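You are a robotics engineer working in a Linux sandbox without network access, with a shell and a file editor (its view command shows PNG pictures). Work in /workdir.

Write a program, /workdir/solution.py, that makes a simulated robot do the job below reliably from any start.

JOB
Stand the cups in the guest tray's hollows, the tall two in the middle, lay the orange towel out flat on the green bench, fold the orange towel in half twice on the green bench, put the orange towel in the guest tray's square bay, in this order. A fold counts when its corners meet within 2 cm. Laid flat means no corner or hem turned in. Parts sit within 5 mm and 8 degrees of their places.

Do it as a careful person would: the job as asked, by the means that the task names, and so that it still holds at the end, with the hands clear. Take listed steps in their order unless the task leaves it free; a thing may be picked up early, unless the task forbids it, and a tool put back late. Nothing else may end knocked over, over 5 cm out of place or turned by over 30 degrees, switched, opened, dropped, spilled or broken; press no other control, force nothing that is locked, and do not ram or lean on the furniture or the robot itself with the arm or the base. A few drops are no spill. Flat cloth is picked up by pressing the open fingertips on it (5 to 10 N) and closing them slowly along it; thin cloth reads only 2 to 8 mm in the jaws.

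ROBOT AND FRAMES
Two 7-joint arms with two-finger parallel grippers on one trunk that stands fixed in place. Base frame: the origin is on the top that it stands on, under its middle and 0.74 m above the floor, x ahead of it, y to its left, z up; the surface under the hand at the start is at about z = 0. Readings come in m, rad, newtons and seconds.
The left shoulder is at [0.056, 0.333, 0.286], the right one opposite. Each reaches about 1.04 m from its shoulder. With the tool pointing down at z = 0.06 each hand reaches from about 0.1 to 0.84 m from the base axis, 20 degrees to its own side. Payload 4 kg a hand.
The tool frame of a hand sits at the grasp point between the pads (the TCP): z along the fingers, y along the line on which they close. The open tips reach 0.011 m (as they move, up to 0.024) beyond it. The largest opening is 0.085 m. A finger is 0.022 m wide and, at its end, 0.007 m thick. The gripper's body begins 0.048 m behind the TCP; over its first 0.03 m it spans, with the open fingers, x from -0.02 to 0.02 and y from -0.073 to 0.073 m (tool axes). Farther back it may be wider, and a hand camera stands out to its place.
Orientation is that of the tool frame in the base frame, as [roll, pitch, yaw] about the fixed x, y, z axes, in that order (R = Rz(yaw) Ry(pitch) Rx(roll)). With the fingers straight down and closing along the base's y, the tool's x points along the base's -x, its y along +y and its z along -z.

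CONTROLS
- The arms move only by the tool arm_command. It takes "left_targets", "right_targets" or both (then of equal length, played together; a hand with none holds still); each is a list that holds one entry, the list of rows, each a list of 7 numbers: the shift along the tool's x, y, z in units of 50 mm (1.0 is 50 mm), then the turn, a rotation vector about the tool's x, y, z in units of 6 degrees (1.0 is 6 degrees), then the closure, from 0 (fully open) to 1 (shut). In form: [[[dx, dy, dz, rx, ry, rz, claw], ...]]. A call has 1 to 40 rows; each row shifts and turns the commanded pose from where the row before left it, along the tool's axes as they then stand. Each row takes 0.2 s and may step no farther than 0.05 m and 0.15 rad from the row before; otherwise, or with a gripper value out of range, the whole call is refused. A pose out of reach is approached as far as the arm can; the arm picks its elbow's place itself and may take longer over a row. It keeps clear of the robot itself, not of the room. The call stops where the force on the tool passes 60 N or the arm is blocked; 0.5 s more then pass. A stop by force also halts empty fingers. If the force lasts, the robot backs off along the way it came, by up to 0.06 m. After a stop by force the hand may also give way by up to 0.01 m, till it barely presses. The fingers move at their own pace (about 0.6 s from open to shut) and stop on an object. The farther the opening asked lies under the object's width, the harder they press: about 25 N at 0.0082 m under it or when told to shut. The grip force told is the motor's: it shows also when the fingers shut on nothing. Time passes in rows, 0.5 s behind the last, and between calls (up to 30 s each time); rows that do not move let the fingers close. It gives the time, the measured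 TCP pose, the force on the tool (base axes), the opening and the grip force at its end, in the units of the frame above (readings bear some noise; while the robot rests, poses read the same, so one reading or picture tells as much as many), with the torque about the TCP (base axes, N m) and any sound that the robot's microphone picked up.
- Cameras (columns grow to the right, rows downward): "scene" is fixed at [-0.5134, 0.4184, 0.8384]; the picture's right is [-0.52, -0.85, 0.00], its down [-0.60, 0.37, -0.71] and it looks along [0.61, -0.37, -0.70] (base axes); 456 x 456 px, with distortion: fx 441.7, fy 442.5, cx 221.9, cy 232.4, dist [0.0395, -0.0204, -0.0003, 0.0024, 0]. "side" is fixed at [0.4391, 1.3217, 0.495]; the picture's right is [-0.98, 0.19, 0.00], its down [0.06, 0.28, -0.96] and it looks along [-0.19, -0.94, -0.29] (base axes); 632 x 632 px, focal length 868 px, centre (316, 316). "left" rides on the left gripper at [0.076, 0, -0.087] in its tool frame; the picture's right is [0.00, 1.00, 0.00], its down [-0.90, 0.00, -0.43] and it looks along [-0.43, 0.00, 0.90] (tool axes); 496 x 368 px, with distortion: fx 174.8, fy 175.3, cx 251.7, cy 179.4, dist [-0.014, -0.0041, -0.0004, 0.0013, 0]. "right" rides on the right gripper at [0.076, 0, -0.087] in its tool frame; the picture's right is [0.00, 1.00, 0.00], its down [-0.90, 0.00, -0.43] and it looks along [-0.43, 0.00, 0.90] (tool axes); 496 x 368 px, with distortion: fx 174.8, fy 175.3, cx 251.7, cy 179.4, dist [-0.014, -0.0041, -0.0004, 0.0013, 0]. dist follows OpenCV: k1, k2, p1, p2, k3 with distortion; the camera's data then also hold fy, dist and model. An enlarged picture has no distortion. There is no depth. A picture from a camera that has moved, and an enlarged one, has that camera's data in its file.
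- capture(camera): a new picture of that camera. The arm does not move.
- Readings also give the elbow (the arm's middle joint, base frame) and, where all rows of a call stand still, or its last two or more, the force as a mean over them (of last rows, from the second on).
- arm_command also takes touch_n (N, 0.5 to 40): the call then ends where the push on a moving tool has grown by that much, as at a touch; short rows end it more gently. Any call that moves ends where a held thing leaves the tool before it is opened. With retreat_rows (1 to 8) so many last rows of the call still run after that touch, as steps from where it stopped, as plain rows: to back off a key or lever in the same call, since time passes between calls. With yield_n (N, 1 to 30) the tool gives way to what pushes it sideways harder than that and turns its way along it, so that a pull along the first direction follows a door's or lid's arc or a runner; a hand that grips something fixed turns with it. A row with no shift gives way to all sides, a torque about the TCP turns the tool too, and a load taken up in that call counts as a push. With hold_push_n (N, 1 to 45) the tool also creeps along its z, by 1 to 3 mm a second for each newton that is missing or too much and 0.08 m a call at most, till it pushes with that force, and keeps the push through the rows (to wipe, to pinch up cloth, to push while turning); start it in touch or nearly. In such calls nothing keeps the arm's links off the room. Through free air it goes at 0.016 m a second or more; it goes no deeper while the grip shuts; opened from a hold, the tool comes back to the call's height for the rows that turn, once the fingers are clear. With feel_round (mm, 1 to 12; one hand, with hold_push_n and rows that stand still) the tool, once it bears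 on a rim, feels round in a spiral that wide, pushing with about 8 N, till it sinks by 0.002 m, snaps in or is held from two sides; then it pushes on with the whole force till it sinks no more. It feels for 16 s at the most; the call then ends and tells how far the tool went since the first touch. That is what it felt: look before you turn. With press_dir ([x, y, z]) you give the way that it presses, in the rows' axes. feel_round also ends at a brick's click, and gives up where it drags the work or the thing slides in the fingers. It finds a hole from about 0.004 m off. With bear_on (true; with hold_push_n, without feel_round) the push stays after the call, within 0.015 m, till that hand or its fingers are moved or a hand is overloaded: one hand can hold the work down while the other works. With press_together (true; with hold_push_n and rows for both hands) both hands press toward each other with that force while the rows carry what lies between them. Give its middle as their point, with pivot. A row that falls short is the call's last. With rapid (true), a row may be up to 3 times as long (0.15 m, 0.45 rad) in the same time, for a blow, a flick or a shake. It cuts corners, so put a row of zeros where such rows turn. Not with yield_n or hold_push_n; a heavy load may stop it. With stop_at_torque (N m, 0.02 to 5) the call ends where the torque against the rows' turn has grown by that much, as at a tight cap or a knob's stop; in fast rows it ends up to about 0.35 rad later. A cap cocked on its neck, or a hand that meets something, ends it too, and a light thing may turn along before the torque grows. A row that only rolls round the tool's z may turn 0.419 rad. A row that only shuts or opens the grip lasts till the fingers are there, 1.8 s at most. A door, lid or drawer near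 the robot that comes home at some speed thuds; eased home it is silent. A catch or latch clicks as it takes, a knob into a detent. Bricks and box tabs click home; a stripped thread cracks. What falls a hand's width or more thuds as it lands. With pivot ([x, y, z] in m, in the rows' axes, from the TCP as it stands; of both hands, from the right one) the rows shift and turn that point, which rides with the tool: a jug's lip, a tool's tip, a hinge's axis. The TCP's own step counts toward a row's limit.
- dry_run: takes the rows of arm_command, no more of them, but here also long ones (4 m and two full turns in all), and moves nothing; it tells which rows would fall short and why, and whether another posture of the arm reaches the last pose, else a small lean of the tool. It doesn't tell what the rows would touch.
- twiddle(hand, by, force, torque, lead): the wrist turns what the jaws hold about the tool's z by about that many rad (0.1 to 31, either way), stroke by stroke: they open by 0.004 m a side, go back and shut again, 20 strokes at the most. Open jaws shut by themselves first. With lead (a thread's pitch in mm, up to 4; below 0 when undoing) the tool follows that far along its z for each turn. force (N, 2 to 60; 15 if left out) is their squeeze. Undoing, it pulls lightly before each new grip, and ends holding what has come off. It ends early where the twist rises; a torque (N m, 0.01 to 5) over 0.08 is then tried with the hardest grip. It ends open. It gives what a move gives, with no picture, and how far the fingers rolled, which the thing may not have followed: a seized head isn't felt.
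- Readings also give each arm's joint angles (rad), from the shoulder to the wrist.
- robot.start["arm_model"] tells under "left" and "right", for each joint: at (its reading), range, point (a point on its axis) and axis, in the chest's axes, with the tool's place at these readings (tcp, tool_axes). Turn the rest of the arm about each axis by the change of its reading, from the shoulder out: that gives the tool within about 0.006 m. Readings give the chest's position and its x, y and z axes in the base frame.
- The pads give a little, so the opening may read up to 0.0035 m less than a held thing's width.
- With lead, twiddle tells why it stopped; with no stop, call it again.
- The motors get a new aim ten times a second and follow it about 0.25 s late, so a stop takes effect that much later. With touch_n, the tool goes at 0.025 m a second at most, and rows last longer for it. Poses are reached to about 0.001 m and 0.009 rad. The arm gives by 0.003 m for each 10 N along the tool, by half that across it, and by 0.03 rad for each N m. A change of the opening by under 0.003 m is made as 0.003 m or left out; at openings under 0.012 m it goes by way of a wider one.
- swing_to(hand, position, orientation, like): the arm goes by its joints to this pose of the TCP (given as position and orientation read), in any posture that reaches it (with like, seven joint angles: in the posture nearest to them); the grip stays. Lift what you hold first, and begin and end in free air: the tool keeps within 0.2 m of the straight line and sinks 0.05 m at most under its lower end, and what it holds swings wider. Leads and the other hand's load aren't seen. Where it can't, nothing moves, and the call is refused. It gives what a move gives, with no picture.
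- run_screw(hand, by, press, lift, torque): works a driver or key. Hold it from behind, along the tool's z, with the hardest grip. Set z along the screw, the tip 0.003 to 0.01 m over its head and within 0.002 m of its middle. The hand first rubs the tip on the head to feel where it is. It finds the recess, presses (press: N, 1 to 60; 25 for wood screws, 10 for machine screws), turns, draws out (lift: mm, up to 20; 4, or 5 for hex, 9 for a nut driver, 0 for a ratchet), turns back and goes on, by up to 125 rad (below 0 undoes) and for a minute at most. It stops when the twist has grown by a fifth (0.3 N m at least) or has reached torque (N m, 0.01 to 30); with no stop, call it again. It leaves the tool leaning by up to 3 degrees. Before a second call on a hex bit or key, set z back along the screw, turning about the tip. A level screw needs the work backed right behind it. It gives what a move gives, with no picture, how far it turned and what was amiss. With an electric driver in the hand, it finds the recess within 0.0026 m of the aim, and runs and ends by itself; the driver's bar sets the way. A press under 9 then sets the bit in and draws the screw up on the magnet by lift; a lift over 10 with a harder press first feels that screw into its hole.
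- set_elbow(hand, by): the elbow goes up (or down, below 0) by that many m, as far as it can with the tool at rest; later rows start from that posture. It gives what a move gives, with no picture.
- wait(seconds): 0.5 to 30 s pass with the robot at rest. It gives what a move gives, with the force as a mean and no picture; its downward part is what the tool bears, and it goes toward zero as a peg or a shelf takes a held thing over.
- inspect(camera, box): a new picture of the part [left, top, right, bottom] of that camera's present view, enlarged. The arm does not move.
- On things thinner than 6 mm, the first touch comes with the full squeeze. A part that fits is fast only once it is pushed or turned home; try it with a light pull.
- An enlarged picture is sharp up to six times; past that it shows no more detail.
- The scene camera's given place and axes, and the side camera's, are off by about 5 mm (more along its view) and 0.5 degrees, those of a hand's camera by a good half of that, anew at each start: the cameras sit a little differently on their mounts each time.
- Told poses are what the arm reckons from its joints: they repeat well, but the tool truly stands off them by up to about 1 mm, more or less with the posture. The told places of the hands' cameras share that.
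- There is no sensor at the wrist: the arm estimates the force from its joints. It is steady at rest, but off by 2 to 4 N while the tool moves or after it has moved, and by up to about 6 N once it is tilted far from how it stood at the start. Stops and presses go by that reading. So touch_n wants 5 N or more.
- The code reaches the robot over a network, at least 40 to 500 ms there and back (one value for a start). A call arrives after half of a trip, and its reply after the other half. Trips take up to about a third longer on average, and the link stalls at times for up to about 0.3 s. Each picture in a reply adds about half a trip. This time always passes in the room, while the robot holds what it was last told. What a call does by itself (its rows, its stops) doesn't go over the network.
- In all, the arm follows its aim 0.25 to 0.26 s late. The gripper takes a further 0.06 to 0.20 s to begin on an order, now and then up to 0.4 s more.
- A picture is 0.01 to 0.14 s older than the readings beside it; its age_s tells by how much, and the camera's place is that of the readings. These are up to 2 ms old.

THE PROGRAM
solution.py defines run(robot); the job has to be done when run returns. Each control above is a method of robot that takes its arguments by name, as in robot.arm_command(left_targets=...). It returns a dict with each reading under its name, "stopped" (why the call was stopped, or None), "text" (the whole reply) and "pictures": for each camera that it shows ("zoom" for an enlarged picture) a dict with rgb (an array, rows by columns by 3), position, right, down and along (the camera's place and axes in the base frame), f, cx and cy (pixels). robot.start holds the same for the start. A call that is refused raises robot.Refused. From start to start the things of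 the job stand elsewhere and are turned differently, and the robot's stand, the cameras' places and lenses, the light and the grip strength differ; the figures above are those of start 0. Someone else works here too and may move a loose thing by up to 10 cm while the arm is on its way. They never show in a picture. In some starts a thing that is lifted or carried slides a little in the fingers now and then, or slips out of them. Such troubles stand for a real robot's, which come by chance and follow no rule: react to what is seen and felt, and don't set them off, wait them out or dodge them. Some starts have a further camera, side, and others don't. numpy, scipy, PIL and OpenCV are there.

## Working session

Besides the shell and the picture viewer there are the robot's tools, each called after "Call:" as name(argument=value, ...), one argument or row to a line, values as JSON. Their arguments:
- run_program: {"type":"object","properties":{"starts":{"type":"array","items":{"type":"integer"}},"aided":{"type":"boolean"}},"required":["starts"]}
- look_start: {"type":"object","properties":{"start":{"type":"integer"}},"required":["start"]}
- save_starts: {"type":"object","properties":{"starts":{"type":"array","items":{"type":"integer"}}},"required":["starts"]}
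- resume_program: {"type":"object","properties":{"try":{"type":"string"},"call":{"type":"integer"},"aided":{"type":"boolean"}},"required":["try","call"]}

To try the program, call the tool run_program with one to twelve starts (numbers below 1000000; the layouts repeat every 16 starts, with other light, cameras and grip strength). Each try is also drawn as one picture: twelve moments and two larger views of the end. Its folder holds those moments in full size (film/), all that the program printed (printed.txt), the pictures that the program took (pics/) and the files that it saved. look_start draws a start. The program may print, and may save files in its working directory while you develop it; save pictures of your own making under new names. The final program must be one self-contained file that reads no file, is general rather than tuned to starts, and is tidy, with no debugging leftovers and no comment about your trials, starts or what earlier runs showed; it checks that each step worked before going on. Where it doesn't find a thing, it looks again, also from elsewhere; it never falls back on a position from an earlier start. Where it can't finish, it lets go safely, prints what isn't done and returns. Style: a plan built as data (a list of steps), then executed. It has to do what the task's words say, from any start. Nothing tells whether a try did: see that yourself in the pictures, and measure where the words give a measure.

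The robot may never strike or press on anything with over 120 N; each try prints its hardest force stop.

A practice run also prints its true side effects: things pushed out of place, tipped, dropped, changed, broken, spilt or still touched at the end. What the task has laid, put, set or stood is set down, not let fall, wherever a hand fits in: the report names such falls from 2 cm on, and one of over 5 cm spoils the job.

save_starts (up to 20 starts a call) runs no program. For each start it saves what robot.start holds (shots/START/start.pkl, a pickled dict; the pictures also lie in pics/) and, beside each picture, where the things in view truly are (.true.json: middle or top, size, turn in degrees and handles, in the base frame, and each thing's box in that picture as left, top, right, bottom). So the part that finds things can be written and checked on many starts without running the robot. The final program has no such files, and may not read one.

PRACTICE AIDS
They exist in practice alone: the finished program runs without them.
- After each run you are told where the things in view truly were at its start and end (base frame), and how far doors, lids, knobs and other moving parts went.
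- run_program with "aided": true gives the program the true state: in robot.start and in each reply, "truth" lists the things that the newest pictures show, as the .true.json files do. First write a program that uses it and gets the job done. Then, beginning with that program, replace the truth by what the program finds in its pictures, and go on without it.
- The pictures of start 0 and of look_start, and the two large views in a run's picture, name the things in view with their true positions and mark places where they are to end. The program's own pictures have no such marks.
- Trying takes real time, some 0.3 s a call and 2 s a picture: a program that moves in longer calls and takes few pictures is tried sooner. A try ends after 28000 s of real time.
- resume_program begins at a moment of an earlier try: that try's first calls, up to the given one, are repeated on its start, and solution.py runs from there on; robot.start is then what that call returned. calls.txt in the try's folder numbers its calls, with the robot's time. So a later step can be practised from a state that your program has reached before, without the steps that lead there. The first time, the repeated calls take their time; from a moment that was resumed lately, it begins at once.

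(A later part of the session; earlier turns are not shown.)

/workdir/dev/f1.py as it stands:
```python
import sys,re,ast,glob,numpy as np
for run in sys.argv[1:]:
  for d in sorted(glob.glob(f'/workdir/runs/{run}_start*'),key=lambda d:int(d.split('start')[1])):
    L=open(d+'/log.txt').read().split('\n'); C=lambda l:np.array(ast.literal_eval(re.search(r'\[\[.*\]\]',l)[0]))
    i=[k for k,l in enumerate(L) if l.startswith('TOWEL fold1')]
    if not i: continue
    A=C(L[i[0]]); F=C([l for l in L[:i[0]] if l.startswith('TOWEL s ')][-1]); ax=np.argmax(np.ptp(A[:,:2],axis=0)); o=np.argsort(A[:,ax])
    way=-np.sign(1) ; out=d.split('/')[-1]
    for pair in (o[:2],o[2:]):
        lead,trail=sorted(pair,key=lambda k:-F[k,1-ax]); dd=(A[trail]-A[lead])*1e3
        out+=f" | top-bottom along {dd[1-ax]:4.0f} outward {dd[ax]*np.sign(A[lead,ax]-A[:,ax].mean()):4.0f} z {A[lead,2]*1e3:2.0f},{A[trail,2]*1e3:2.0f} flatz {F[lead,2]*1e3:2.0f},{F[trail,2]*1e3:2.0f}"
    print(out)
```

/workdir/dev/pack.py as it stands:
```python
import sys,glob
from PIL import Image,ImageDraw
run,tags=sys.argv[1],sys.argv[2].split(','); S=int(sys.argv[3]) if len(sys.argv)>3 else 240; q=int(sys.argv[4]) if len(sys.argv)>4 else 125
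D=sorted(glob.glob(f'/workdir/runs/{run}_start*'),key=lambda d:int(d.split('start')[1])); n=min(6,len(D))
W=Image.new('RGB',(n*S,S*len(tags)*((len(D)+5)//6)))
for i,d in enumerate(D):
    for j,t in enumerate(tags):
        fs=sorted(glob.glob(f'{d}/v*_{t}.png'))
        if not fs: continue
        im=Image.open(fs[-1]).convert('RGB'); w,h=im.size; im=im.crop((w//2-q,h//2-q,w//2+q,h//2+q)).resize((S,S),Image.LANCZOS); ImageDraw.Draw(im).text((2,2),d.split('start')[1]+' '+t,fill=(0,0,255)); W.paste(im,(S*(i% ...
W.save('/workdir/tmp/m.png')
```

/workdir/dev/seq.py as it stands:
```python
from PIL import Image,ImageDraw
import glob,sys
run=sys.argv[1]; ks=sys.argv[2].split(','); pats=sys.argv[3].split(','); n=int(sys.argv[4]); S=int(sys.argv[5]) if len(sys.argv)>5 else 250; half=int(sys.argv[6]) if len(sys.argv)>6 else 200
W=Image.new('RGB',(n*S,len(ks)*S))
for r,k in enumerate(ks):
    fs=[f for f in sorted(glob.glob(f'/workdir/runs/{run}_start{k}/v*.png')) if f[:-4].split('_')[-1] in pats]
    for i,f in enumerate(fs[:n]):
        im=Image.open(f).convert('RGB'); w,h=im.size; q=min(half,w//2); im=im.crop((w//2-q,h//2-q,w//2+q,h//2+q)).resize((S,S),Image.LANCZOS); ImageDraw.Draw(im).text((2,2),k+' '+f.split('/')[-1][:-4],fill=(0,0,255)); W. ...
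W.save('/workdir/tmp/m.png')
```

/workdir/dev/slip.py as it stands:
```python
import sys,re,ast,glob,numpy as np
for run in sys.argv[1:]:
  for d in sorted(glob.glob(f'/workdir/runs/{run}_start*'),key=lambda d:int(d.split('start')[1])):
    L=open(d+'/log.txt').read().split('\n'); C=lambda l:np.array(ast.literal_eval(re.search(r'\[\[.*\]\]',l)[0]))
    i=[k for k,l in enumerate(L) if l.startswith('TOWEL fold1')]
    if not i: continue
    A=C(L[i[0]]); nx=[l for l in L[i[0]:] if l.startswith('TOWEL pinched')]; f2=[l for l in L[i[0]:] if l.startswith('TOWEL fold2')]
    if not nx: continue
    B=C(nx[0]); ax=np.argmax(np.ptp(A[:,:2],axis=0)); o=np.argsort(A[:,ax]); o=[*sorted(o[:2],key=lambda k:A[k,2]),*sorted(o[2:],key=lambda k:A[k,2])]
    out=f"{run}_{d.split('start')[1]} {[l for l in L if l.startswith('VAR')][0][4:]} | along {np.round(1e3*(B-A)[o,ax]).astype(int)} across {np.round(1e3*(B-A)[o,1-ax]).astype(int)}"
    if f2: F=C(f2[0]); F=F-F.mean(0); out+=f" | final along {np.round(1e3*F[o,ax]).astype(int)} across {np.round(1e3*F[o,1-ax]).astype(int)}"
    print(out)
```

Call:
run_program(
  starts=[0,1,2,3,4,5,6,7,8,9,10,11],
  aided=true,
)

```text
start 0: the program ran to its end; ended at 283 s after 93 calls; force stops 0; side effects: none; picture: runs/018_start0/film.png
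truly, at the start (base frame, m): low tasting cup middle [0.213, 0.237, 0.014], turned -147.0 degrees; tall aroma cup middle [0.025, 0.18, 0.025], turned -79.0 degrees; tall aroma cup middle [0.1, 0.132, 0.025], turned 3.0 degrees; low tasting cup middle [0.183, 0.085, 0.014], turned -44.0 degrees; orange towel middle [0.408, -0.195, 0.019], its own corners [[0.423, -0.109, 0.002], [0.378, -0.175, 0.001], [0.329, -0.248, 0.001], [0.531, -0.185, 0.01]], 24% lying open; green bench top [0.345, -0.195, 0.0], turned -90.0 degrees; guest tray's square bay top [0.452, 0.23, 0.006], turned -90.0 degrees; guest tray middle [0.42, 0.23, 0.009], turned -90.0 degrees; red tape gun middle [0.254, 0.552, 0.029], turned 5.0 degrees
truly, at the end (base frame, m): low tasting cup middle [0.213, 0.237, 0.014], turned -147.0 degrees; tall aroma cup middle [0.025, 0.18, 0.025], turned -79.0 degrees; tall aroma cup middle [0.1, 0.132, 0.025], turned 3.0 degrees; low tasting cup middle [0.183, 0.085, 0.014], turned -44.0 degrees; orange towel middle [0.434, -0.086, 0.002], its own corners [[0.57, -0.222, 0.003], [0.565, 0.042, 0.001], [0.303, 0.054, 0.001], [0.301, -0.218, 0.001]], 96% lying open; green bench top [0.345, -0.195, 0.0], turned -90.0 degrees; guest tray's square bay top [0.452, 0.23, 0.006], turned -90.0 degrees; folded teal t-shirt middle [0.33, -0.61, 0.031], turned -89.0 degrees; folded teal t-shirt middle [0.34, -0.606, 0.01], turned -91.0 degrees; teal t-shirt middle [0.629, -0.624, 0.032], its own corners (two of the hem, then the upper outer ends) [[0.611, -0.685, 0.007], [0.605, -0.625, 0.006], [0.609, -0.542, 0.006], [0.662, -0.693, 0.006]], the middle of its top edge [0.649, -0.57, 0.011], 22% lying open; bamboo basket middle [0.62, -0.63, 0.03], turned -90.0 degrees
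failed

start 1: the program ran to its end; ended at 232 s after 80 calls; force stops 0; side effects: none; picture: runs/018_start1/film.png
truly, at the start (base frame, m): low tasting cup middle [0.133, 0.248, 0.014], turned -149.0 degrees; tall aroma cup middle [0.181, -0.034, 0.025], turned 55.0 degrees; tall aroma cup middle [0.242, 0.065, 0.025], turned -85.0 degrees; low tasting cup middle [0.092, 0.129, 0.014], turned 173.0 degrees; orange towel middle [0.336, -0.192, 0.019], its own corners [[0.345, -0.106, 0.002], [0.309, -0.172, 0.001], [0.254, -0.239, 0.002], [0.456, -0.179, 0.016]], 23% lying open; green bench top [0.345, -0.195, 0.0], turned -90.0 degrees; guest tray's square bay top [0.452, 0.23, 0.006], turned -90.0 degrees; guest tray middle [0.42, 0.23, 0.009], turned -90.0 degrees; red tape gun middle [0.254, 0.552, 0.029], turned 5.0 degrees
truly, at the end (base frame, m): low tasting cup middle [0.133, 0.248, 0.014], turned -149.0 degrees; tall aroma cup middle [0.181, -0.034, 0.025], turned 55.0 degrees; tall aroma cup middle [0.242, 0.065, 0.025], turned -85.0 degrees; low tasting cup middle [0.092, 0.129, 0.014], turned 173.0 degrees; orange towel middle [0.441, 0.231, 0.012], its own corners [[0.484, 0.141, 0.007], [0.458, 0.147, 0.015], [0.453, 0.16, 0.028], [0.503, 0.155, 0.007]], 29% lying open; green bench top [0.345, -0.195, 0.0], turned -90.0 degrees; guest tray's square bay top [0.452, 0.23, 0.006], turned -90.0 degrees; folded teal t-shirt middle [0.33, -0.61, 0.031], turned -89.0 degrees; folded teal t-shirt middle [0.34, -0.606, 0.01], turned -91.0 degrees; guest tray middle [0.42, 0.23, 0.009], turned -90.0 degrees; teal t-shirt middle [0.629, -0.624, 0.032], its own corners (two of the hem, then the upper outer ends) [[0.611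, -0.685, 0.007], [0.605, -0.625, 0.006], [0.609, -0.542, 0.006], [0.662, -0.693, 0.006]], the middle of its top edge [0.649, -0.57, 0.011], 22% lying open; bamboo basket middle [0.62, -0.63, 0.03], turned -90.0 degrees; red tape gun middle [0.254, 0.552, 0.029], turned 5.0 degrees

start 2: the program ran to its end; ended at 176 s after 58 calls; force stops 0; side effects: none; picture: runs/018_start2/film.png
truly, at the start (base frame, m): low tasting cup middle [0.198, 0.125, 0.014], turned -149.0 degrees; tall aroma cup middle [0.091, 0.174, 0.025], turned 32.0 degrees; tall aroma cup middle [0.287, 0.072, 0.025], turned 93.0 degrees; low tasting cup middle [0.204, 0.282, 0.014], turned 76.0 degrees; orange towel middle [0.385, -0.156, 0.018], its own corners [[0.338, -0.055, 0.001], [0.353, -0.145, 0.001], [0.357, -0.294, 0.002], [0.469, -0.095, 0.021]], 23% lying open; green bench top [0.345, -0.195, 0.0], turned -90.0 degrees; guest tray's square bay top [0.452, 0.23, 0.006], turned -90.0 degrees; guest tray middle [0.42, 0.23, 0.009], turned -90.0 degrees; red tape gun middle [0.254, 0.552, 0.029], turned 5.0 degrees
truly, at the end (base frame, m): low tasting cup middle [0.198, 0.125, 0.014], turned -149.0 degrees; tall aroma cup middle [0.091, 0.174, 0.025], turned 32.0 degrees; tall aroma cup middle [0.285, 0.077, 0.025], turned 101.0 degrees; low tasting cup middle [0.204, 0.282, 0.014], turned 76.0 degrees; orange towel middle [0.447, 0.232, 0.012], its own corners [[0.496, 0.147, 0.007], [0.484, 0.152, 0.015], [0.494, 0.165, 0.024], [0.507, 0.161, 0.007]], 27% lying open; green bench top [0.345, -0.195, 0.0], turned -90.0 degrees; guest tray's square bay top [0.452, 0.23, 0.006], turned -90.0 degrees; folded teal t-shirt middle [0.33, -0.61,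 0.031], turned -89.0 degrees; folded teal t-shirt middle [0.34, -0.606, 0.01], turned -91.0 degrees; guest tray middle [0.42, 0.23, 0.009], turned -90.0 degrees; teal t-shirt middle [0.629, -0.624, 0.032], its own corners (two of the hem, then the upper outer ends) [[0.611, -0.685, 0.007], [0.605, -0.625, 0.006], [0.609, -0.542, 0.006], [0.662, -0.693, 0.006]], the middle of its top edge [0.649, -0.57, 0.011], 22% lying open; bamboo basket middle [0.62, -0.63, 0.03], turned -90.0 degrees; red tape gun middle [0.254, 0.552, 0.029], turned 5.0 degrees

start 3: the program ran to its end; ended at 92 s after 32 calls; force stops 0; side effects: guest towel is still touched; picture: runs/018_start3/film.png
truly, at the start (base frame, m): low tasting cup middle [0.157, 0.306, 0.014], turned 104.0 degrees; tall aroma cup middle [0.23, 0.166, 0.025], turned 24.0 degrees; tall aroma cup middle [0.235, 0.059, 0.025], turned -28.0 degrees; low tasting cup middle [0.072, 0.091, 0.014], turned -93.0 degrees; orange towel middle [0.428, -0.257, 0.017], its own corners [[0.43, -0.169, 0.003], [0.402, -0.239, 0.001], [0.343, -0.33, 0.004], [0.536, -0.221, 0.013]], 25% lying open; green bench top [0.345, -0.195, 0.0], turned -90.0 degrees; guest tray's square bay top [0.452, 0.23, 0.006], turned -90.0 degrees; guest tray middle [0.42, 0.23, 0.009], turned -90.0 degrees; red tape gun middle [0.253, 0.552, 0.029], turned 5.0 degrees; leaflet middle [0.603, 0.775, 0.133], turned -90.0 degrees
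truly, at the end (base frame, m): low tasting cup middle [0.157, 0.306, 0.014], turned 104.0 degrees; tall aroma cup middle [0.23, 0.166, 0.025], turned 24.0 degrees; tall aroma cup middle [0.235, 0.059, 0.025], turned -28.0 degrees; low tasting cup middle [0.072, 0.091, 0.014], turned -93.0 degrees; orange towel middle [0.231, -0.099, 0.24], its own corners [[0.286, -0.004, 0.312], [0.245, -0.002, 0.105], [0.221, -0.231, 0.167], [0.249, -0.182, 0.303]], 21% lying open; green bench top [0.345, -0.195, 0.0], turned -90.0 degrees; guest tray's square bay top [0.452, 0.23, 0.006], turned -90.0 degrees; guest tray middle [0.42, 0.23, 0.009], turned -90.0 degrees
failed

start 4: the program ran to its end; ended at 313 s after 121 calls; force stops 0; side effects: none; picture: runs/018_start4/film.png
truly, at the start (base frame, m): low tasting cup middle [0.155, 0.342, 0.014], turned 88.0 degrees; tall aroma cup middle [0.181, 0.006, 0.025], turned 109.0 degrees; tall aroma cup middle [0.198, 0.269, 0.025], turned -162.0 degrees; low tasting cup middle [0.084, 0.056, 0.014], turned 172.0 degrees; orange towel middle [0.407, -0.25, 0.018], its own corners [[0.402, -0.143, 0.001], [0.374, -0.229, 0.001], [0.336, -0.345, 0.019], [0.503, -0.209, 0.019]], 24% lying open; green bench top [0.345, -0.195, 0.0], turned -90.0 degrees; guest tray's square bay top [0.452, 0.23, 0.006], turned -90.0 degrees; guest tray middle [0.42, 0.23, 0.009], turned -90.0 degrees; red tape gun middle [0.253, 0.552, 0.029], turned 5.0 degrees
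truly, at the end (base frame, m): low tasting cup middle [0.155, 0.342, 0.014], turned 88.0 degrees; tall aroma cup middle [0.181, 0.006, 0.025], turned 109.0 degrees; tall aroma cup middle [0.198, 0.269, 0.025], turned -162.0 degrees; low tasting cup middle [0.084, 0.056, 0.014], turned 172.0 degrees; orange towel middle [0.466, -0.085, 0.003], its own corners [[0.547, -0.201, 0.001], [0.554, 0.045, 0.001], [0.347, 0.055, 0.012], [0.36, -0.183, 0.001]], 83% lying open; green bench top [0.345, -0.195, 0.0], turned -90.0 degrees; guest tray's square bay top [0.452, 0.23, 0.006], turned -90.0 degrees; folded teal t-shirt middle [0.33, -0.61, 0.031], turned -89.0 degrees; folded teal t-shirt middle [0.34, -0.606, 0.01], turned -91.0 degrees; teal t-shirt middle [0.629, -0.624, 0.032], its own corners (two of the hem, then the upper outer ends) [[0.611, -0.685, 0.007], [0.606, -0.625, 0.006], [0.609, -0.542, 0.006], [0.662, -0.693, 0.006]], the middle of its top edge [0.649, -0.57, 0.011], 22% lying open; bamboo basket middle [0.62, -0.63, 0.03], turned -90.0 degrees
failed

start 5: the program ran to its end; ended at 259 s after 84 calls; force stops 0; side effects: none; picture: runs/018_start5/film.png
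truly, at the start (base frame, m): low tasting cup middle [0.167, 0.231, 0.014], turned -67.0 degrees; tall aroma cup middle [0.241, 0.295, 0.025], turned -156.0 degrees; tall aroma cup middle [0.087, 0.063, 0.025], turned 104.0 degrees; low tasting cup middle [0.18, 0.015, 0.014], turned -177.0 degrees; orange towel middle [0.436, -0.2, 0.017], its own corners [[0.408, -0.12, 0.002], [0.406, -0.193, 0.001], [0.377, -0.263, 0.002], [0.547, -0.145, 0.017]], 24% lying open; green bench top [0.345, -0.195, 0.0], turned -90.0 degrees; guest tray's square bay top [0.452, 0.23, 0.006], turned -90.0 degrees; guest tray middle [0.42, 0.23, 0.009], turned -90.0 degrees; red tape gun middle [0.253, 0.552, 0.029], turned 5.0 degrees
truly, at the end (base frame, m): low tasting cup middle [0.167, 0.231, 0.014], turned -67.0 degrees; tall aroma cup middle [0.241, 0.295, 0.025], turned -156.0 degrees; tall aroma cup middle [0.087, 0.063, 0.025], turned 104.0 degrees; low tasting cup middle [0.18, 0.015, 0.014], turned -177.0 degrees; orange towel middle [0.452, 0.222, 0.012], its own corners [[0.38, 0.158, 0.007], [0.385, 0.187, 0.013], [0.411, 0.135, 0.014], [0.394, 0.145, 0.017]], 28% lying open; green bench top [0.345, -0.195, 0.0], turned -90.0 degrees; guest tray's square bay top [0.452, 0.23, 0.006], turned -90.0 degrees; folded teal t-shirt middle [0.33, -0.61, 0.031], turned -89.0 degrees; folded teal t-shirt middle [0.34, -0.606, 0.01], turned -91.0 degrees; guest tray middle [0.42, 0.23, 0.009], turned -90.0 degrees; teal t-shirt middle [0.629, -0.624, 0.032], its own corners (two of the hem, then the upper outer ends) [[0.611, -0.685, 0.007], [0.606, -0.625, 0.006], [0.609, -0.542, 0.006], [0.662, -0.693, 0.006]], the middle of its top edge [0.649, -0.57, 0.011], 22% lying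 open; bamboo basket middle [0.62, -0.63, 0.03], turned -90.0 degrees; red tape gun middle [0.253, 0.552, 0.029], turned 5.0 degrees

start 6: the program ran to its end; ended at 170 s after 58 calls; force stops 0; side effects: none; picture: runs/018_start6/film.png
truly, at the start (base frame, m): low tasting cup middle [0.107, -0.014, 0.014], turned 161.0 degrees; tall aroma cup middle [0.186, 0.227, 0.025], turned 178.0 degrees; tall aroma cup middle [0.198, 0.129, 0.025], turned 159.0 degrees; low tasting cup middle [0.073, 0.232, 0.014], turned -43.0 degrees; orange towel middle [0.369, -0.172, 0.018], its own corners [[0.337, -0.09, 0.007], [0.342, -0.167, 0.001], [0.315, -0.268, 0.002], [0.453, -0.103, 0.011]], 24% lying open; green bench top [0.295, -0.195, 0.0], turned -90.0 degrees; guest tray's square bay top [0.402, 0.23, 0.006], turned -90.0 degrees; guest tray middle [0.37, 0.23, 0.009], turned -90.0 degrees
truly, at the end (base frame, m): low tasting cup middle [0.107, -0.014, 0.014], turned 161.0 degrees; tall aroma cup middle [0.186, 0.227, 0.025], turned 178.0 degrees; tall aroma cup middle [0.198, 0.129, 0.025], turned 159.0 degrees; low tasting cup middle [0.073, 0.232, 0.014], turned -43.0 degrees; orange towel middle [0.404, 0.237, 0.011], its own corners [[0.471, 0.165, 0.007], [0.481, 0.196, 0.012], [0.489, 0.212, 0.016], [0.468, 0.171, 0.007]], 29% lying open; green bench top [0.295, -0.195, 0.0], turned -90.0 degrees; guest tray's square bay top [0.402, 0.23, 0.006], turned -90.0 degrees; folded teal t-shirt middle [0.28, -0.61, 0.031], turned -89.0 degrees; guest tray middle [0.37, 0.23, 0.009], turned -90.0 degrees; folded teal t-shirt middle [0.29, -0.606, 0.01], turned -91.0 degrees; teal t-shirt middle [0.579, -0.624, 0.032], its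 own corners (two of the hem, then the upper outer ends) [[0.561, -0.685, 0.007], [0.555, -0.625, 0.006], [0.559, -0.542, 0.006], [0.612, -0.693, 0.006]], the middle of its top edge [0.599, -0.57, 0.011], 22% lying open; bamboo basket middle [0.57, -0.63, 0.03], turned -90.0 degrees; red tape gun middle [0.204, 0.552, 0.029], turned 5.0 degrees

start 7: the program ran to its end; ended at 177 s after 64 calls; force stops 0; side effects: none; picture: runs/018_start7/film.png
truly, at the start (base frame, m): low tasting cup middle [0.118, 0.148, 0.014], turned 64.0 degrees; tall aroma cup middle [0.139, 0.065, 0.025], turned -74.0 degrees; tall aroma cup middle [0.193, 0.358, 0.025], turned 88.0 degrees; low tasting cup middle [0.233, 0.195, 0.014], turned 130.0 degrees; orange towel middle [0.408, -0.29, 0.015], its own corners [[0.433, -0.204, 0.003], [0.386, -0.268, 0.001], [0.307, -0.343, 0.002], [0.514, -0.266, 0.001]], 25% lying open; green bench top [0.345, -0.195, 0.0], turned -90.0 degrees; guest tray's square bay top [0.452, 0.23, 0.006], turned -90.0 degrees; guest tray middle [0.42, 0.23, 0.009], turned -90.0 degrees; red tape gun middle [0.253, 0.552, 0.029], turned 5.0 degrees
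truly, at the end (base frame, m): low tasting cup middle [0.118, 0.148, 0.014], turned 64.0 degrees; tall aroma cup middle [0.139, 0.065, 0.025], turned -74.0 degrees; tall aroma cup middle [0.193, 0.358, 0.025], turned 88.0 degrees; low tasting cup middle [0.233, 0.195, 0.014], turned 130.0 degrees; orange towel middle [0.444, 0.207, 0.011], its own corners [[0.461, 0.114, 0.024], [0.465, 0.113, 0.027], [0.522, 0.157, 0.011], [0.522, 0.163, 0.007]], 30% lying open; green bench top [0.345, -0.195, 0.0], turned -90.0 degrees; guest tray's square bay top [0.452, 0.23, 0.006], turned -90.0 degrees; folded teal t-shirt middle [0.33, -0.61, 0.031], turned -89.0 degrees; folded teal t-shirt middle [0.34, -0.606, 0.01], turned -91.0 degrees; guest tray middle [0.42, 0.23, 0.009], turned -90.0 degrees; teal t-shirt middle [0.629, -0.624, 0.032], its own corners (two of the hem, then the upper outer ends) [[0.611, -0.685, 0.007], [0.606, -0.625, 0.006], [0.609, -0.542, 0.006], [0.662, -0.693, 0.006]], the middle of its top edge [0.649, -0.57, 0.011], 22% lying open; bamboo basket middle [0.62, -0.63, 0.03], turned -90.0 degrees; red tape gun middle [0.253, 0.552, 0.029], turned 5.0 degrees

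start 8: the program ran to its end; ended at 201 s after 67 calls; force stops 0; side effects: none; picture: runs/018_start8/film.png
truly, at the start (base frame, m): low tasting cup middle [0.143, 0.087, 0.014], turned -16.0 degrees; tall aroma cup middle [0.12, 0.219, 0.025], turned -80.0 degrees; tall aroma cup middle [0.179, -0.005, 0.025], turned 155.0 degrees; low tasting cup middle [0.161, 0.307, 0.014], turned 129.0 degrees; orange towel middle [0.356, -0.185, 0.018], its own corners [[0.305, -0.062, 0.001], [0.328, -0.16, 0.001], [0.296, -0.224, 0.001], [0.478, -0.173, 0.006]], 25% lying open; green bench top [0.345, -0.195, 0.0], turned -90.0 degrees; guest tray's square bay top [0.452, 0.23, 0.006], turned -90.0 degrees; guest tray middle [0.42, 0.23, 0.009], turned -90.0 degrees; red tape gun middle [0.254, 0.552, 0.029], turned 5.0 degrees
truly, at the end (base frame, m): low tasting cup middle [0.143, 0.087, 0.014], turned -16.0 degrees; tall aroma cup middle [0.12, 0.219, 0.025], turned -80.0 degrees; tall aroma cup middle [0.179, -0.005, 0.025], turned 155.0 degrees; low tasting cup middle [0.161, 0.307, 0.014], turned 129.0 degrees; orange towel middle [0.447, 0.231, 0.011], its own corners [[0.504, 0.155, 0.009], [0.512, 0.17, 0.012], [0.518, 0.178, 0.007], [0.501, 0.159, 0.007]], 26% lying open; green bench top [0.345, -0.195, 0.0], turned -90.0 degrees; guest tray's square bay top [0.452, 0.23, 0.006], turned -90.0 degrees; folded teal t-shirt middle [0.33, -0.61, 0.031], turned -89.0 degrees; folded teal t-shirt middle [0.34, -0.606, 0.01], turned -91.0 degrees; guest tray middle [0.42, 0.23, 0.009], turned -90.0 degrees; teal t-shirt middle [0.629, -0.624, 0.032], its own corners (two of the hem, then the upper outer ends) [[0.611, -0.685,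 0.007], [0.605, -0.625, 0.006], [0.609, -0.542, 0.006], [0.662, -0.693, 0.006]], the middle of its top edge [0.649, -0.57, 0.011], 22% lying open; bamboo basket middle [0.62, -0.63, 0.03], turned -90.0 degrees; red tape gun middle [0.254, 0.552, 0.029], turned 5.0 degrees

start 9: the program ran to its end; ended at 240 s after 83 calls; force stops 0; side effects: none; picture: runs/018_start9/film.png
truly, at the start (base frame, m): low tasting cup middle [0.191, 0.261, 0.014], turned -74.0 degrees; tall aroma cup middle [0.0, 0.462, 0.025], turned 96.0 degrees; tall aroma cup middle [0.106, 0.231, 0.025], turned -10.0 degrees; low tasting cup middle [0.168, 0.39, 0.014], turned 50.0 degrees; orange towel middle [0.414, -0.021, 0.017], its own corners [[0.418, 0.065, 0.002], [0.388, -0.004, 0.001], [0.332, -0.101, 0.004], [0.522, 0.005, 0.018]], 23% lying open; green bench top [0.295, -0.045, 0.0], turned -90.0 degrees; guest tray's square bay top [0.402, 0.38, 0.006], turned -90.0 degrees; red tape gun middle [0.204, 0.702, 0.029], turned 5.0 degrees; guest tray middle [0.37, 0.38, 0.009], turned -90.0 degrees; leaflet middle [0.554, 0.925, 0.133], turned -90.0 degrees
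truly, at the end (base frame, m): low tasting cup middle [0.191, 0.261, 0.014], turned -74.0 degrees; tall aroma cup middle [0.0, 0.462, 0.025], turned 96.0 degrees; tall aroma cup middle [0.106, 0.231, 0.025], turned -10.0 degrees; low tasting cup middle [0.168, 0.39, 0.014], turned 50.0 degrees; orange towel middle [0.421, 0.377, 0.012], its own corners [[0.353, 0.315, 0.007], [0.358, 0.325, 0.011], [0.384, 0.293, 0.019], [0.386, 0.29, 0.007]], 28% lying open; green bench top [0.295, -0.045, 0.0], turned -90.0 degrees; guest tray's square bay top [0.402, 0.38, 0.006], turned -90.0 degrees; folded teal t-shirt middle [0.28, -0.46, 0.031], turned -89.0 degrees; folded teal t-shirt middle [0.29, -0.456, 0.01], turned -91.0 degrees; guest tray middle [0.37, 0.38, 0.009], turned -90.0 degrees; teal t-shirt middle [0.579, -0.474, 0.032], its own corners (two of the hem, then the upper outer ends) [[0.561, -0.535, 0.007], [0.555, -0.475, 0.006], [0.559, -0.392, 0.006], [0.612, -0.543, 0.006]], the middle of its top edge [0.599, -0.42, 0.011], 22% lying open; bamboo basket middle [0.57, -0.48, 0.03], turned -90.0 degrees; red tape gun middle [0.204, 0.702, 0.029], turned 5.0 degrees

start 10: the program ran to its end; ended at 196 s after 75 calls; force stops 0; side effects: none; picture: runs/018_start10/film.png
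truly, at the start (base frame, m): low tasting cup middle [0.24, 0.305, 0.014], turned 94.0 degrees; tall aroma cup middle [0.233, 0.245, 0.025], turned -179.0 degrees; tall aroma cup middle [0.215, 0.121, 0.025], turned -152.0 degrees; low tasting cup middle [0.048, 0.151, 0.014], turned 37.0 degrees; orange towel middle [0.375, -0.149, 0.015], its own corners [[0.401, -0.065, 0.002], [0.353, -0.127, 0.001], [0.272, -0.215, 0.001], [0.48, -0.139, 0.002]], 24% lying open; green bench top [0.345, -0.195, 0.0], turned -90.0 degrees; guest tray's square bay top [0.452, 0.23, 0.006], turned -90.0 degrees; guest tray middle [0.42, 0.23, 0.009], turned -90.0 degrees
truly, at the end (base frame, m): low tasting cup middle [0.24, 0.305, 0.014], turned 94.0 degrees; tall aroma cup middle [0.233, 0.245, 0.025], turned -179.0 degrees; tall aroma cup middle [0.215, 0.121, 0.025], turned -152.0 degrees; low tasting cup middle [0.048, 0.151, 0.014], turned 37.0 degrees; orange towel middle [0.451, 0.229, 0.013], its own corners [[0.387, 0.155, 0.009], [0.374, 0.192, 0.008], [0.401, 0.155, 0.016], [0.406, 0.154, 0.016]], 26% lying open; green bench top [0.345, -0.195, 0.0], turned -90.0 degrees; guest tray's square bay top [0.452, 0.23, 0.006], turned -90.0 degrees; folded teal t-shirt middle [0.33, -0.61, 0.031], turned -89.0 degrees; folded teal t-shirt middle [0.34, -0.606, 0.01], turned -91.0 degrees; guest tray middle [0.42, 0.23, 0.009], turned -90.0 degrees; teal t-shirt middle [0.629, -0.624, 0.032], its own corners (two of the hem, then the upper outer ends) [[0.611, -0.685, 0.007], [0.605, -0.625, 0.006], [0.609, -0.542, 0.006], [0.662, -0.693, 0.006]], the middle of its top edge [0.649, -0.57, 0.011], 22% lying open; bamboo basket middle [0.62, -0.63, 0.03], turned -90.0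 degrees; red tape gun middle [0.254, 0.552, 0.029], turned 5.0 degrees

start 11: the program ran to its end; ended at 231 s after 73 calls; force stops 0; side effects: none; picture: runs/018_start11/film.png
truly, at the start (base frame, m): low tasting cup middle [0.223, 0.268, 0.014], turned 44.0 degrees; tall aroma cup middle [0.183, 0.14, 0.025], turned 34.0 degrees; tall aroma cup middle [0.124, 0.246, 0.025], turned -144.0 degrees; low tasting cup middle [0.176, 0.352, 0.014], turned 161.0 degrees; orange towel middle [0.395, -0.206, 0.016], its own corners [[0.389, -0.121, 0.002], [0.363, -0.194, 0.001], [0.32, -0.302, 0.004], [0.495, -0.159, 0.002]], 25% lying open; green bench top [0.345, -0.145, 0.0], turned -90.0 degrees; guest tray's square bay top [0.452, 0.28, 0.006], turned -90.0 degrees; guest tray middle [0.42, 0.28, 0.009], turned -90.0 degrees; red tape gun middle [0.254, 0.602, 0.029], turned 5.0 degrees
truly, at the end (base frame, m): low tasting cup middle [0.223, 0.268, 0.014], turned 44.0 degrees; tall aroma cup middle [0.183, 0.14, 0.025], turned 34.0 degrees; tall aroma cup middle [0.124, 0.246, 0.025], turned -144.0 degrees; low tasting cup middle [0.176, 0.352, 0.014], turned 161.0 degrees; orange towel middle [0.453, 0.275, 0.011], its own corners [[0.394, 0.205, 0.01], [0.389, 0.216, 0.014], [0.403, 0.197, 0.016], [0.392, 0.205, 0.013]], 26% lying open; green bench top [0.345, -0.145, 0.0], turned -90.0 degrees; guest tray's square bay top [0.452, 0.28, 0.006], turned -90.0 degrees; folded teal t-shirt middle [0.33, -0.56, 0.031], turned -89.0 degrees; folded teal t-shirt middle [0.34, -0.556, 0.01], turned -91.0 degrees; guest tray middle [0.42, 0.28, 0.009], turned -90.0 degrees; teal t-shirt middle [0.629, -0.574, 0.032], its own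 corners (two of the hem, then the upper outer ends) [[0.611, -0.635, 0.007], [0.605, -0.575, 0.006], [0.609, -0.492, 0.006], [0.662, -0.643, 0.006]], the middle of its top edge [0.649, -0.52, 0.011], 22% lying open; bamboo basket middle [0.62, -0.58, 0.03], turned -90.0 degrees; red tape gun middle [0.254, 0.602, 0.029], turned 5.0 degrees
```

```bash
cd /workdir; python3 dev/sum9.py 018 && python3 dev/slip.py 018 && python3 dev/f1.py 018 && python3 dev/pack.py 018 fold1,fold2 240 150
```

```text
0: H2.3/0.0 A194(L40,c14,0.26) H3.5/1.2 A239(L82,c26,0.32) H3.1/3.5 A274(L71,c43,0.36) H3.5/3.5 A527(L146,c30,0.7) H3.1/5.9 A551(L164,c27,0.73) H3.1/3.5 A559(L161,c23,0.73) H3.1/2.3 A562(L180,c10,0.75) H2.3/2.3 A72(L255,c15,0.96) iron A724(L259,c9,0.96) 
    VAR 0 0.036 0 0 !!AttributeError: 'NoneType' object has no attribute 'quad' ::   t 281.9 arm | l [0.4503,-0.0898,0.3412] F[-0.3,-0.9,-1.4] w0.0846 g0.1 ez0.61 q[0.8,0.7,-0.0,0.8,0.0,1.7,2.3] | r [0.3796,-0.4808,0.2316] F[-0.9,-1.4,0.1] w0.085 g0.0 ez0.70 q[-0.8,0.2,-0.4,1.9,0.1,1.1,2.8]  
1: H3.7/1.9 A73(L255,c6,0.95) iron A731(L256,c6,0.95) iron A73(L254,c6,0.95) iron A729(L253,c6,0.95) H2.2/2.2 A751(L264,c4,0.97) 
    VAR 1 0.05 0 0 H2.2/2.2 hang=17 laid=8 opened=9 1=9(z18) H5.9/1.9 hang=54 laid=45 opened=45 2=43(z25) H4.1 pinched=45 hang=45 laid=48 opened=50 bay=50(z33) BAY [-0.011, 0.001]
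2: H2.8/2.0 A64(L221,c13,0.82) H2.4/2.4 A754(L264,c7,0.96) 
    VAR 2 0.07 0 0 H2.4/2.0 hang=34 laid=9 opened=8 1=8(z16) H5.2/4.1 hang=47 laid=33 opened=33 2=33(z23) H2.8 pinched=32 hang=31 laid=24 opened=25 bay=25(z34) BAY [-0.005, 0.002]
3: H4.0/0.8 A178(L59,c13,0.23) H2.4/4.0 A462(L164,c23,0.61) H2.4/3.6 !!<run_path>.Trouble: an arm did not get to its pose ::   t 92.0 arm | l [0.2648,-0.0141,0.3323] F[5.3,-29.4,0.8] w0.0028 g43.9 ez0.70 q[0.7,0.2,-0.5,1.6,0.1,1.3,1.5] | r [0.263,-0.1678,0.3314] F[-3.6,29.3,-0.1] w0.0052 g43.5 ez0.70 q[-0.2,-0.2,-0.7,1.9,-0.1,1.4,2.7]  
4: H7.9/2.4 A604(L217,c8,0.79) H2.4/2.4 A745(L266,c7,1.0) 
    VAR 4 0.05 1 0 H2.4/2.4 A668(L233,c5,0.88) H3.2/2.9 A672(L238,c5,0.89) iron A671(L241,c4,0.89) iron A666(L240,c4,0.89) H2.4/4.0 A659(L229,c24,0.87) H3.6/6.0 A652(L224,c27,0.86) H4.3/6.5 A649(L226,c28,0.85) H2.4/2.4 A64(L227,c9,0.85) H2.4/2.4 A635(L227,c27,0.84) H0.0/3.2 A627(L214,c22,0.83) !!AttributeError: 'NoneType' object has no attribute 'quad' ::   t 313.2 arm | l [0.4506,-0.0899,0.3411] F[0.2,0.2,1.0] w0.0852 g0.1 ez0.61 q[0.7,0.7,-0.4,0.8,0.3,1.7,2.2] | r [0.3802,-0.4803,0.2315] F[0.3,-1.3,0.3] w0.0852 g0.0 ez0.70 q[-0.7,0.2,-0.3,1.9,0.1,1.1,2.7]  
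5: H4.0/0.0 A184(L70,c13,0.25) H4.0/2.3 A554(L212,c14,0.74) H2.3/2.3 A73(L263,c6,0.98) iron A736(L264,c5,0.98) 
    VAR 5 0.07 1 0 H2.3/2.3 A733(L264,c8,0.97) H2.3/2.3 hang=18 laid=12 opened=12 1=12(z16) H3.2/3.6 hang=35 laid=41 opened=40 2=40(z27) H8.0 pinched=40 hang=40 laid=41 opened=42 bay=58(z41) BAY [0.0, -0.008]
6: H3.6/2.4 A581(L213,c12,0.79) H2.4/2.4 A733(L266,c4,0.98) 
    VAR 6 0.036 0 0.004 H2.4/2.4 hang=21 laid=5 opened=5 1=5(z13) H6.5/2.0 hang=65 laid=39 opened=39 2=38(z24) H4.1 pinched=47 hang=47 laid=51 opened=50 bay=50(z32) BAY [0.002, 0.007]
7: H4.0/1.6 A58(L198,c7,0.76) H2.0/2.4 A726(L257,c8,0.94) iron A75(L266,c6,0.99) 
    VAR 7 0.05 0 0.004 H2.4/2.4 hang=25 laid=7 opened=6 1=6(z15) H10.0/8.8 hang=87 laid=78 opened=79 2=78(z31) H2.4 pinched=80 hang=79 laid=78 opened=78 bay=78(z33) BAY [-0.008, -0.023]
8: H3.1/2.7 A507(L204,c5,0.67) H2.0/2.3 A729(L260,c6,0.98) iron A735(L264,c6,0.99) 
    VAR 8 0.07 0 0.004 H2.3/2.3 hang=28 laid=4 opened=4 1=4(z15) H3.9/3.9 hang=36 laid=32 opened=32 2=32(z23) H3.1 pinched=35 hang=35 laid=28 opened=27 bay=27(z36) BAY [-0.005, 0.001]
9: H4.0/1.7 A595(L213,c16,0.78) H2.3/2.3 A742(L264,c5,1.0) 
    VAR 9 0.036 1 0.004 H2.3/2.3 A734(L259,c7,0.97) iron A743(L262,c7,0.98) iron A744(L264,c5,0.99) H2.3/2.0 hang=9 laid=20 opened=19 1=17(z18) H4.0/2.3 hang=51 laid=42 opened=41 2=41(z27) H2.6 pinched=40 hang=44 laid=46 opened=45 bay=45(z35) BAY [0.019, -0.003]
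10: H3.2/2.5 A59(L204,c14,0.79) H2.5/2.5 A735(L263,c5,0.98) 
    VAR 10 0.05 1 0.004 H2.5/2.5 A733(L258,c6,0.96) iron A741(L266,c6,0.98) H2.5/2.5 hang=19 laid=6 opened=6 1=6(z14) H4.0/10.7 hang=50 laid=36 opened=36 2=36(z32) H3.5 pinched=40 hang=49 laid=49 opened=50 bay=50(z42) BAY [-0.001, -0.001]
11: H2.9/2.3 A587(L197,c10,0.76) H2.3/2.9 A757(L268,c4,0.99) 
    VAR 11 0.07 1 0.004 H2.0/2.3 A761(L260,c15,1.0) iron A759(L268,c7,0.98) H2.0/2.3 hang=10 laid=16 opened=16 1=16(z16) H4.8/4.4 hang=26 laid=30 opened=30 2=26(z21) H3.6 pinched=25 hang=25 laid=22 opened=24 bay=24(z29) BAY [0.001, -0.005]
018_1 1 0.05 0 0 | along [ 18  20 -23 -32] across [ -6 -10  10  10] | final along [-12  -3 -11  27] across [ -7 -17  11  13]
018_2 2 0.07 0 0 | along [ 37  38 -34 -40] across [4 1 7 6] | final along [-8 -6 -4 17] across [-8 -8  5 12]
018_5 5 0.07 1 0 | along [ 34  34 -27 -32] across [ 2  3 -1  0] | final along [-15  -1   0  15] across [ 14  -3   2 -13]
018_6 6 0.036 0 0.004 | along [ 22  23 -13 -12] across [  9   7  -9 -12] | final along [  6   8 -19   4] across [ 13  16  -8 -22]
018_7 7 0.05 0 0.004 | along [ 18  22 -15 -21] across [ 0 -2 -1 -1] | final along [-38  -8  19  28] across [-25  25 -18  17]
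018_8 8 0.07 0 0.004 | along [ 31  35 -30 -48] across [-3 -3 -3  5] | final along [-15  -6   9  14] across [ -2   6 -17  13]
018_9 9 0.036 1 0.004 | along [  9  17 -13 -18] across [ 7 -4 10  6] | final along [-17  -1  10   8] across [ 13 -10  17 -19]
018_10 10 0.05 1 0.004 | along [ 23  23 -18 -19] across [8 8 1 3] | final along [-9  7  2  1] across [ 12 -19  16 -11]
018_11 11 0.07 1 0.004 | along [ 30  30 -24 -32] across [ 6  6  2 -4] | final along [-15   2   3   9] across [ 8 -3 -3 -3]
018_start1 | top-bottom along    8 outward    3 z 18, 1 flatz 15, 1 | top-bottom along    1 outward    6 z 15, 1 flatz 14, 1
018_start2 | top-bottom along   -3 outward   -1 z 16, 1 flatz 12, 1 | top-bottom along    1 outward    8 z 10, 1 flatz  7, 1
018_start5 | top-bottom along  -10 outward   -6 z  1, 3 flatz  1, 1 | top-bottom along   -8 outward    2 z  1, 3 flatz  7, 1
018_start6 | top-bottom along   -4 outward   -0 z  4, 2 flatz  6, 1 | top-bottom along    0 outward    5 z 13, 1 flatz 11, 1
018_start7 | top-bottom along   -6 outward   -2 z  4, 1 flatz  3, 1 | top-bottom along   -6 outward    1 z  4, 2 flatz  1, 1
018_start8 | top-bottom along   -4 outward    2 z  2, 1 flatz  1, 1 | top-bottom along    0 outward    0 z  7, 1 flatz  6, 2
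018_start9 | top-bottom along   17 outward   -0 z  4, 5 flatz  1, 1 | top-bottom along   -6 outward   -5 z  1, 4 flatz  1, 2
018_start10 | top-bottom along   -6 outward   -2 z  1, 2 flatz  5, 1 | top-bottom along   -2 outward    1 z  1, 5 flatz  1, 4
018_start11 | top-bottom along   -9 outward  -11 z  1, 3 flatz  1, 1 | top-bottom along   12 outward   11 z  1, 3 flatz  5, 1
```

View /workdir/tmp/m.png

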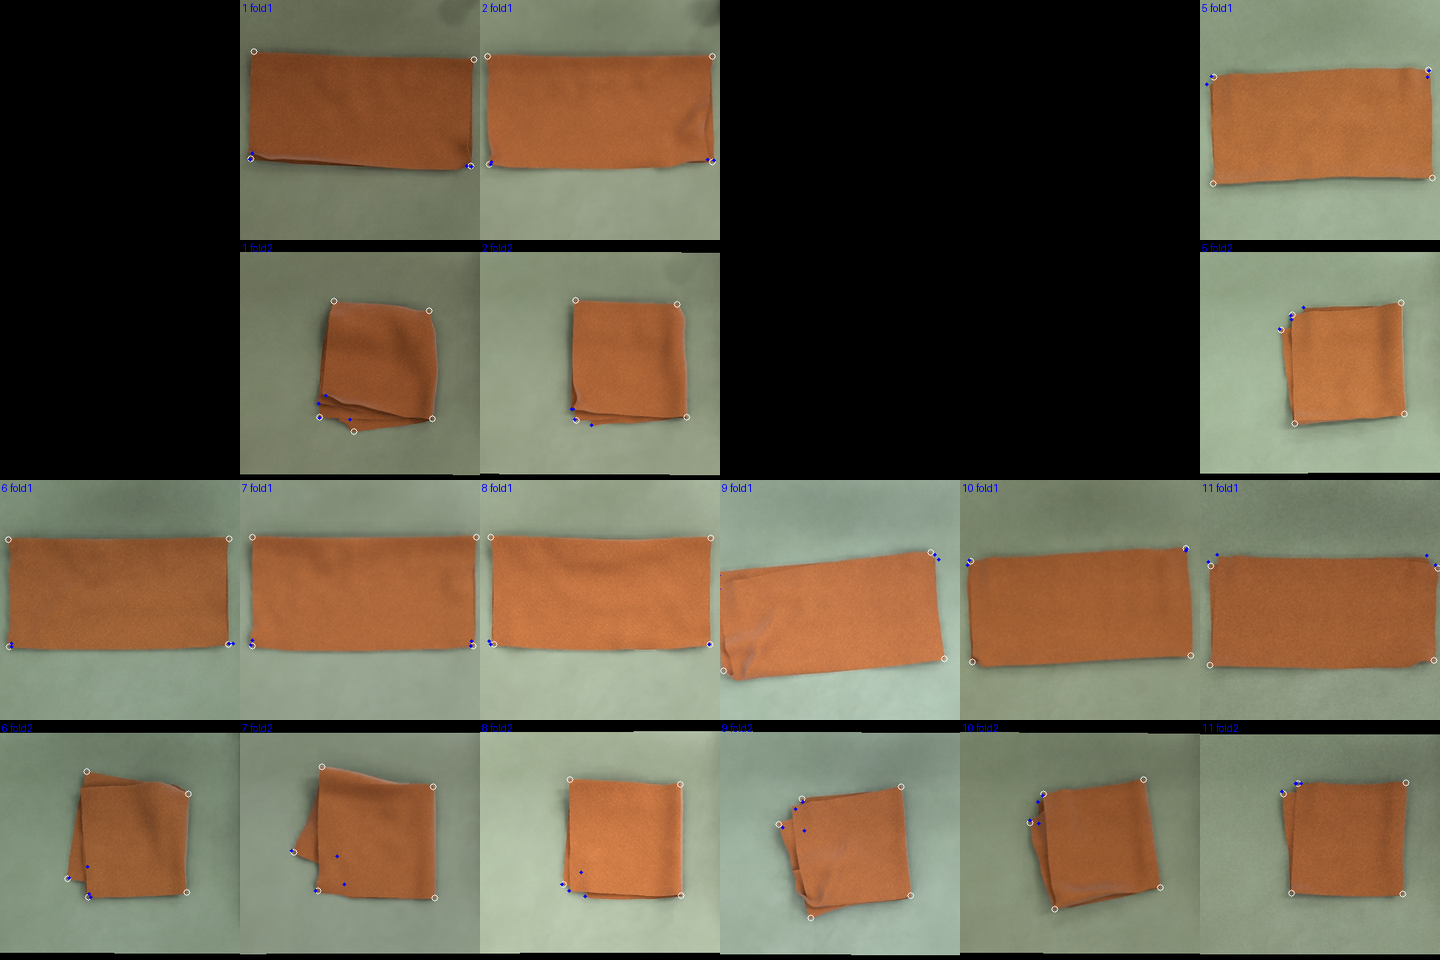

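```bash
cd /workdir && python3 dev/seq.py 018 0,3,4,5 plan 8 210 190; grep -h "SPAN\|HELD\|^EDGE" runs/018_start4/log.txt | cut -c1-30 | tr '\n' ';'; tail -22 runs/018_start3/log.txt | grep -v "File\|\^" | cut -c1-330
```

```text
EDGE False 0.0072 {'left': Pos;HELD [0.0079, 0.0024];SPAN 0.189;EDGE True 0.0648 {'left': Pose;HELD [0.0024, 0.0024];EDGE True 0.0626 {'left': Pose;HELD [0.0024, 0.0024];EDGE True 0.07 {'left': Pose(x;HELD [0.0032, 0.0029];EDGE True 0.0657 {'left': Pose;HELD [0.0024, 0.004];EDGE False 0.061 {'left': Pose;HELD [0.0036, 0.006];SPAN 0.1994;EDGE False 0.0585 {'left': Pos;HELD [0.0043, 0.0065];SPAN 0.1849;EDGE False 0.0247 {'left': Pos;HELD [0.0024, 0.0024];SPAN 0.197;EDGE False 0.0347 {'left': Pos;HELD [0.0024, 0.0024];SPAN 0.203;EDGE False 0.0388 {'left': Pos;HELD [0.0, 0.0032];HELD [0.0024, 0.0036]
TOWEL pinched [[0.574, -0.005, 0.027], [0.316, 0.007, 0.001], [0.377, -0.141, 0.002], [0.53, -0.16, 0.027]] 0.58 0.049
  t 92.0 arm | l [0.2648,-0.0141,0.3323] F[5.3,-29.4,0.8] w0.0028 g43.9 ez0.70 q[0.7,0.2,-0.5,1.6,0.1,1.3,1.5] | r [0.263,-0.1678,0.3314] F[-3.6,29.3,-0.1] w0.0052 g43.5 ez0.70 q[-0.2,-0.2,-0.7,1.9,-0.1,1.4,2.7]  
Traceback (most recent call last):
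<run_path>.Trouble: an arm did not get to its pose
```

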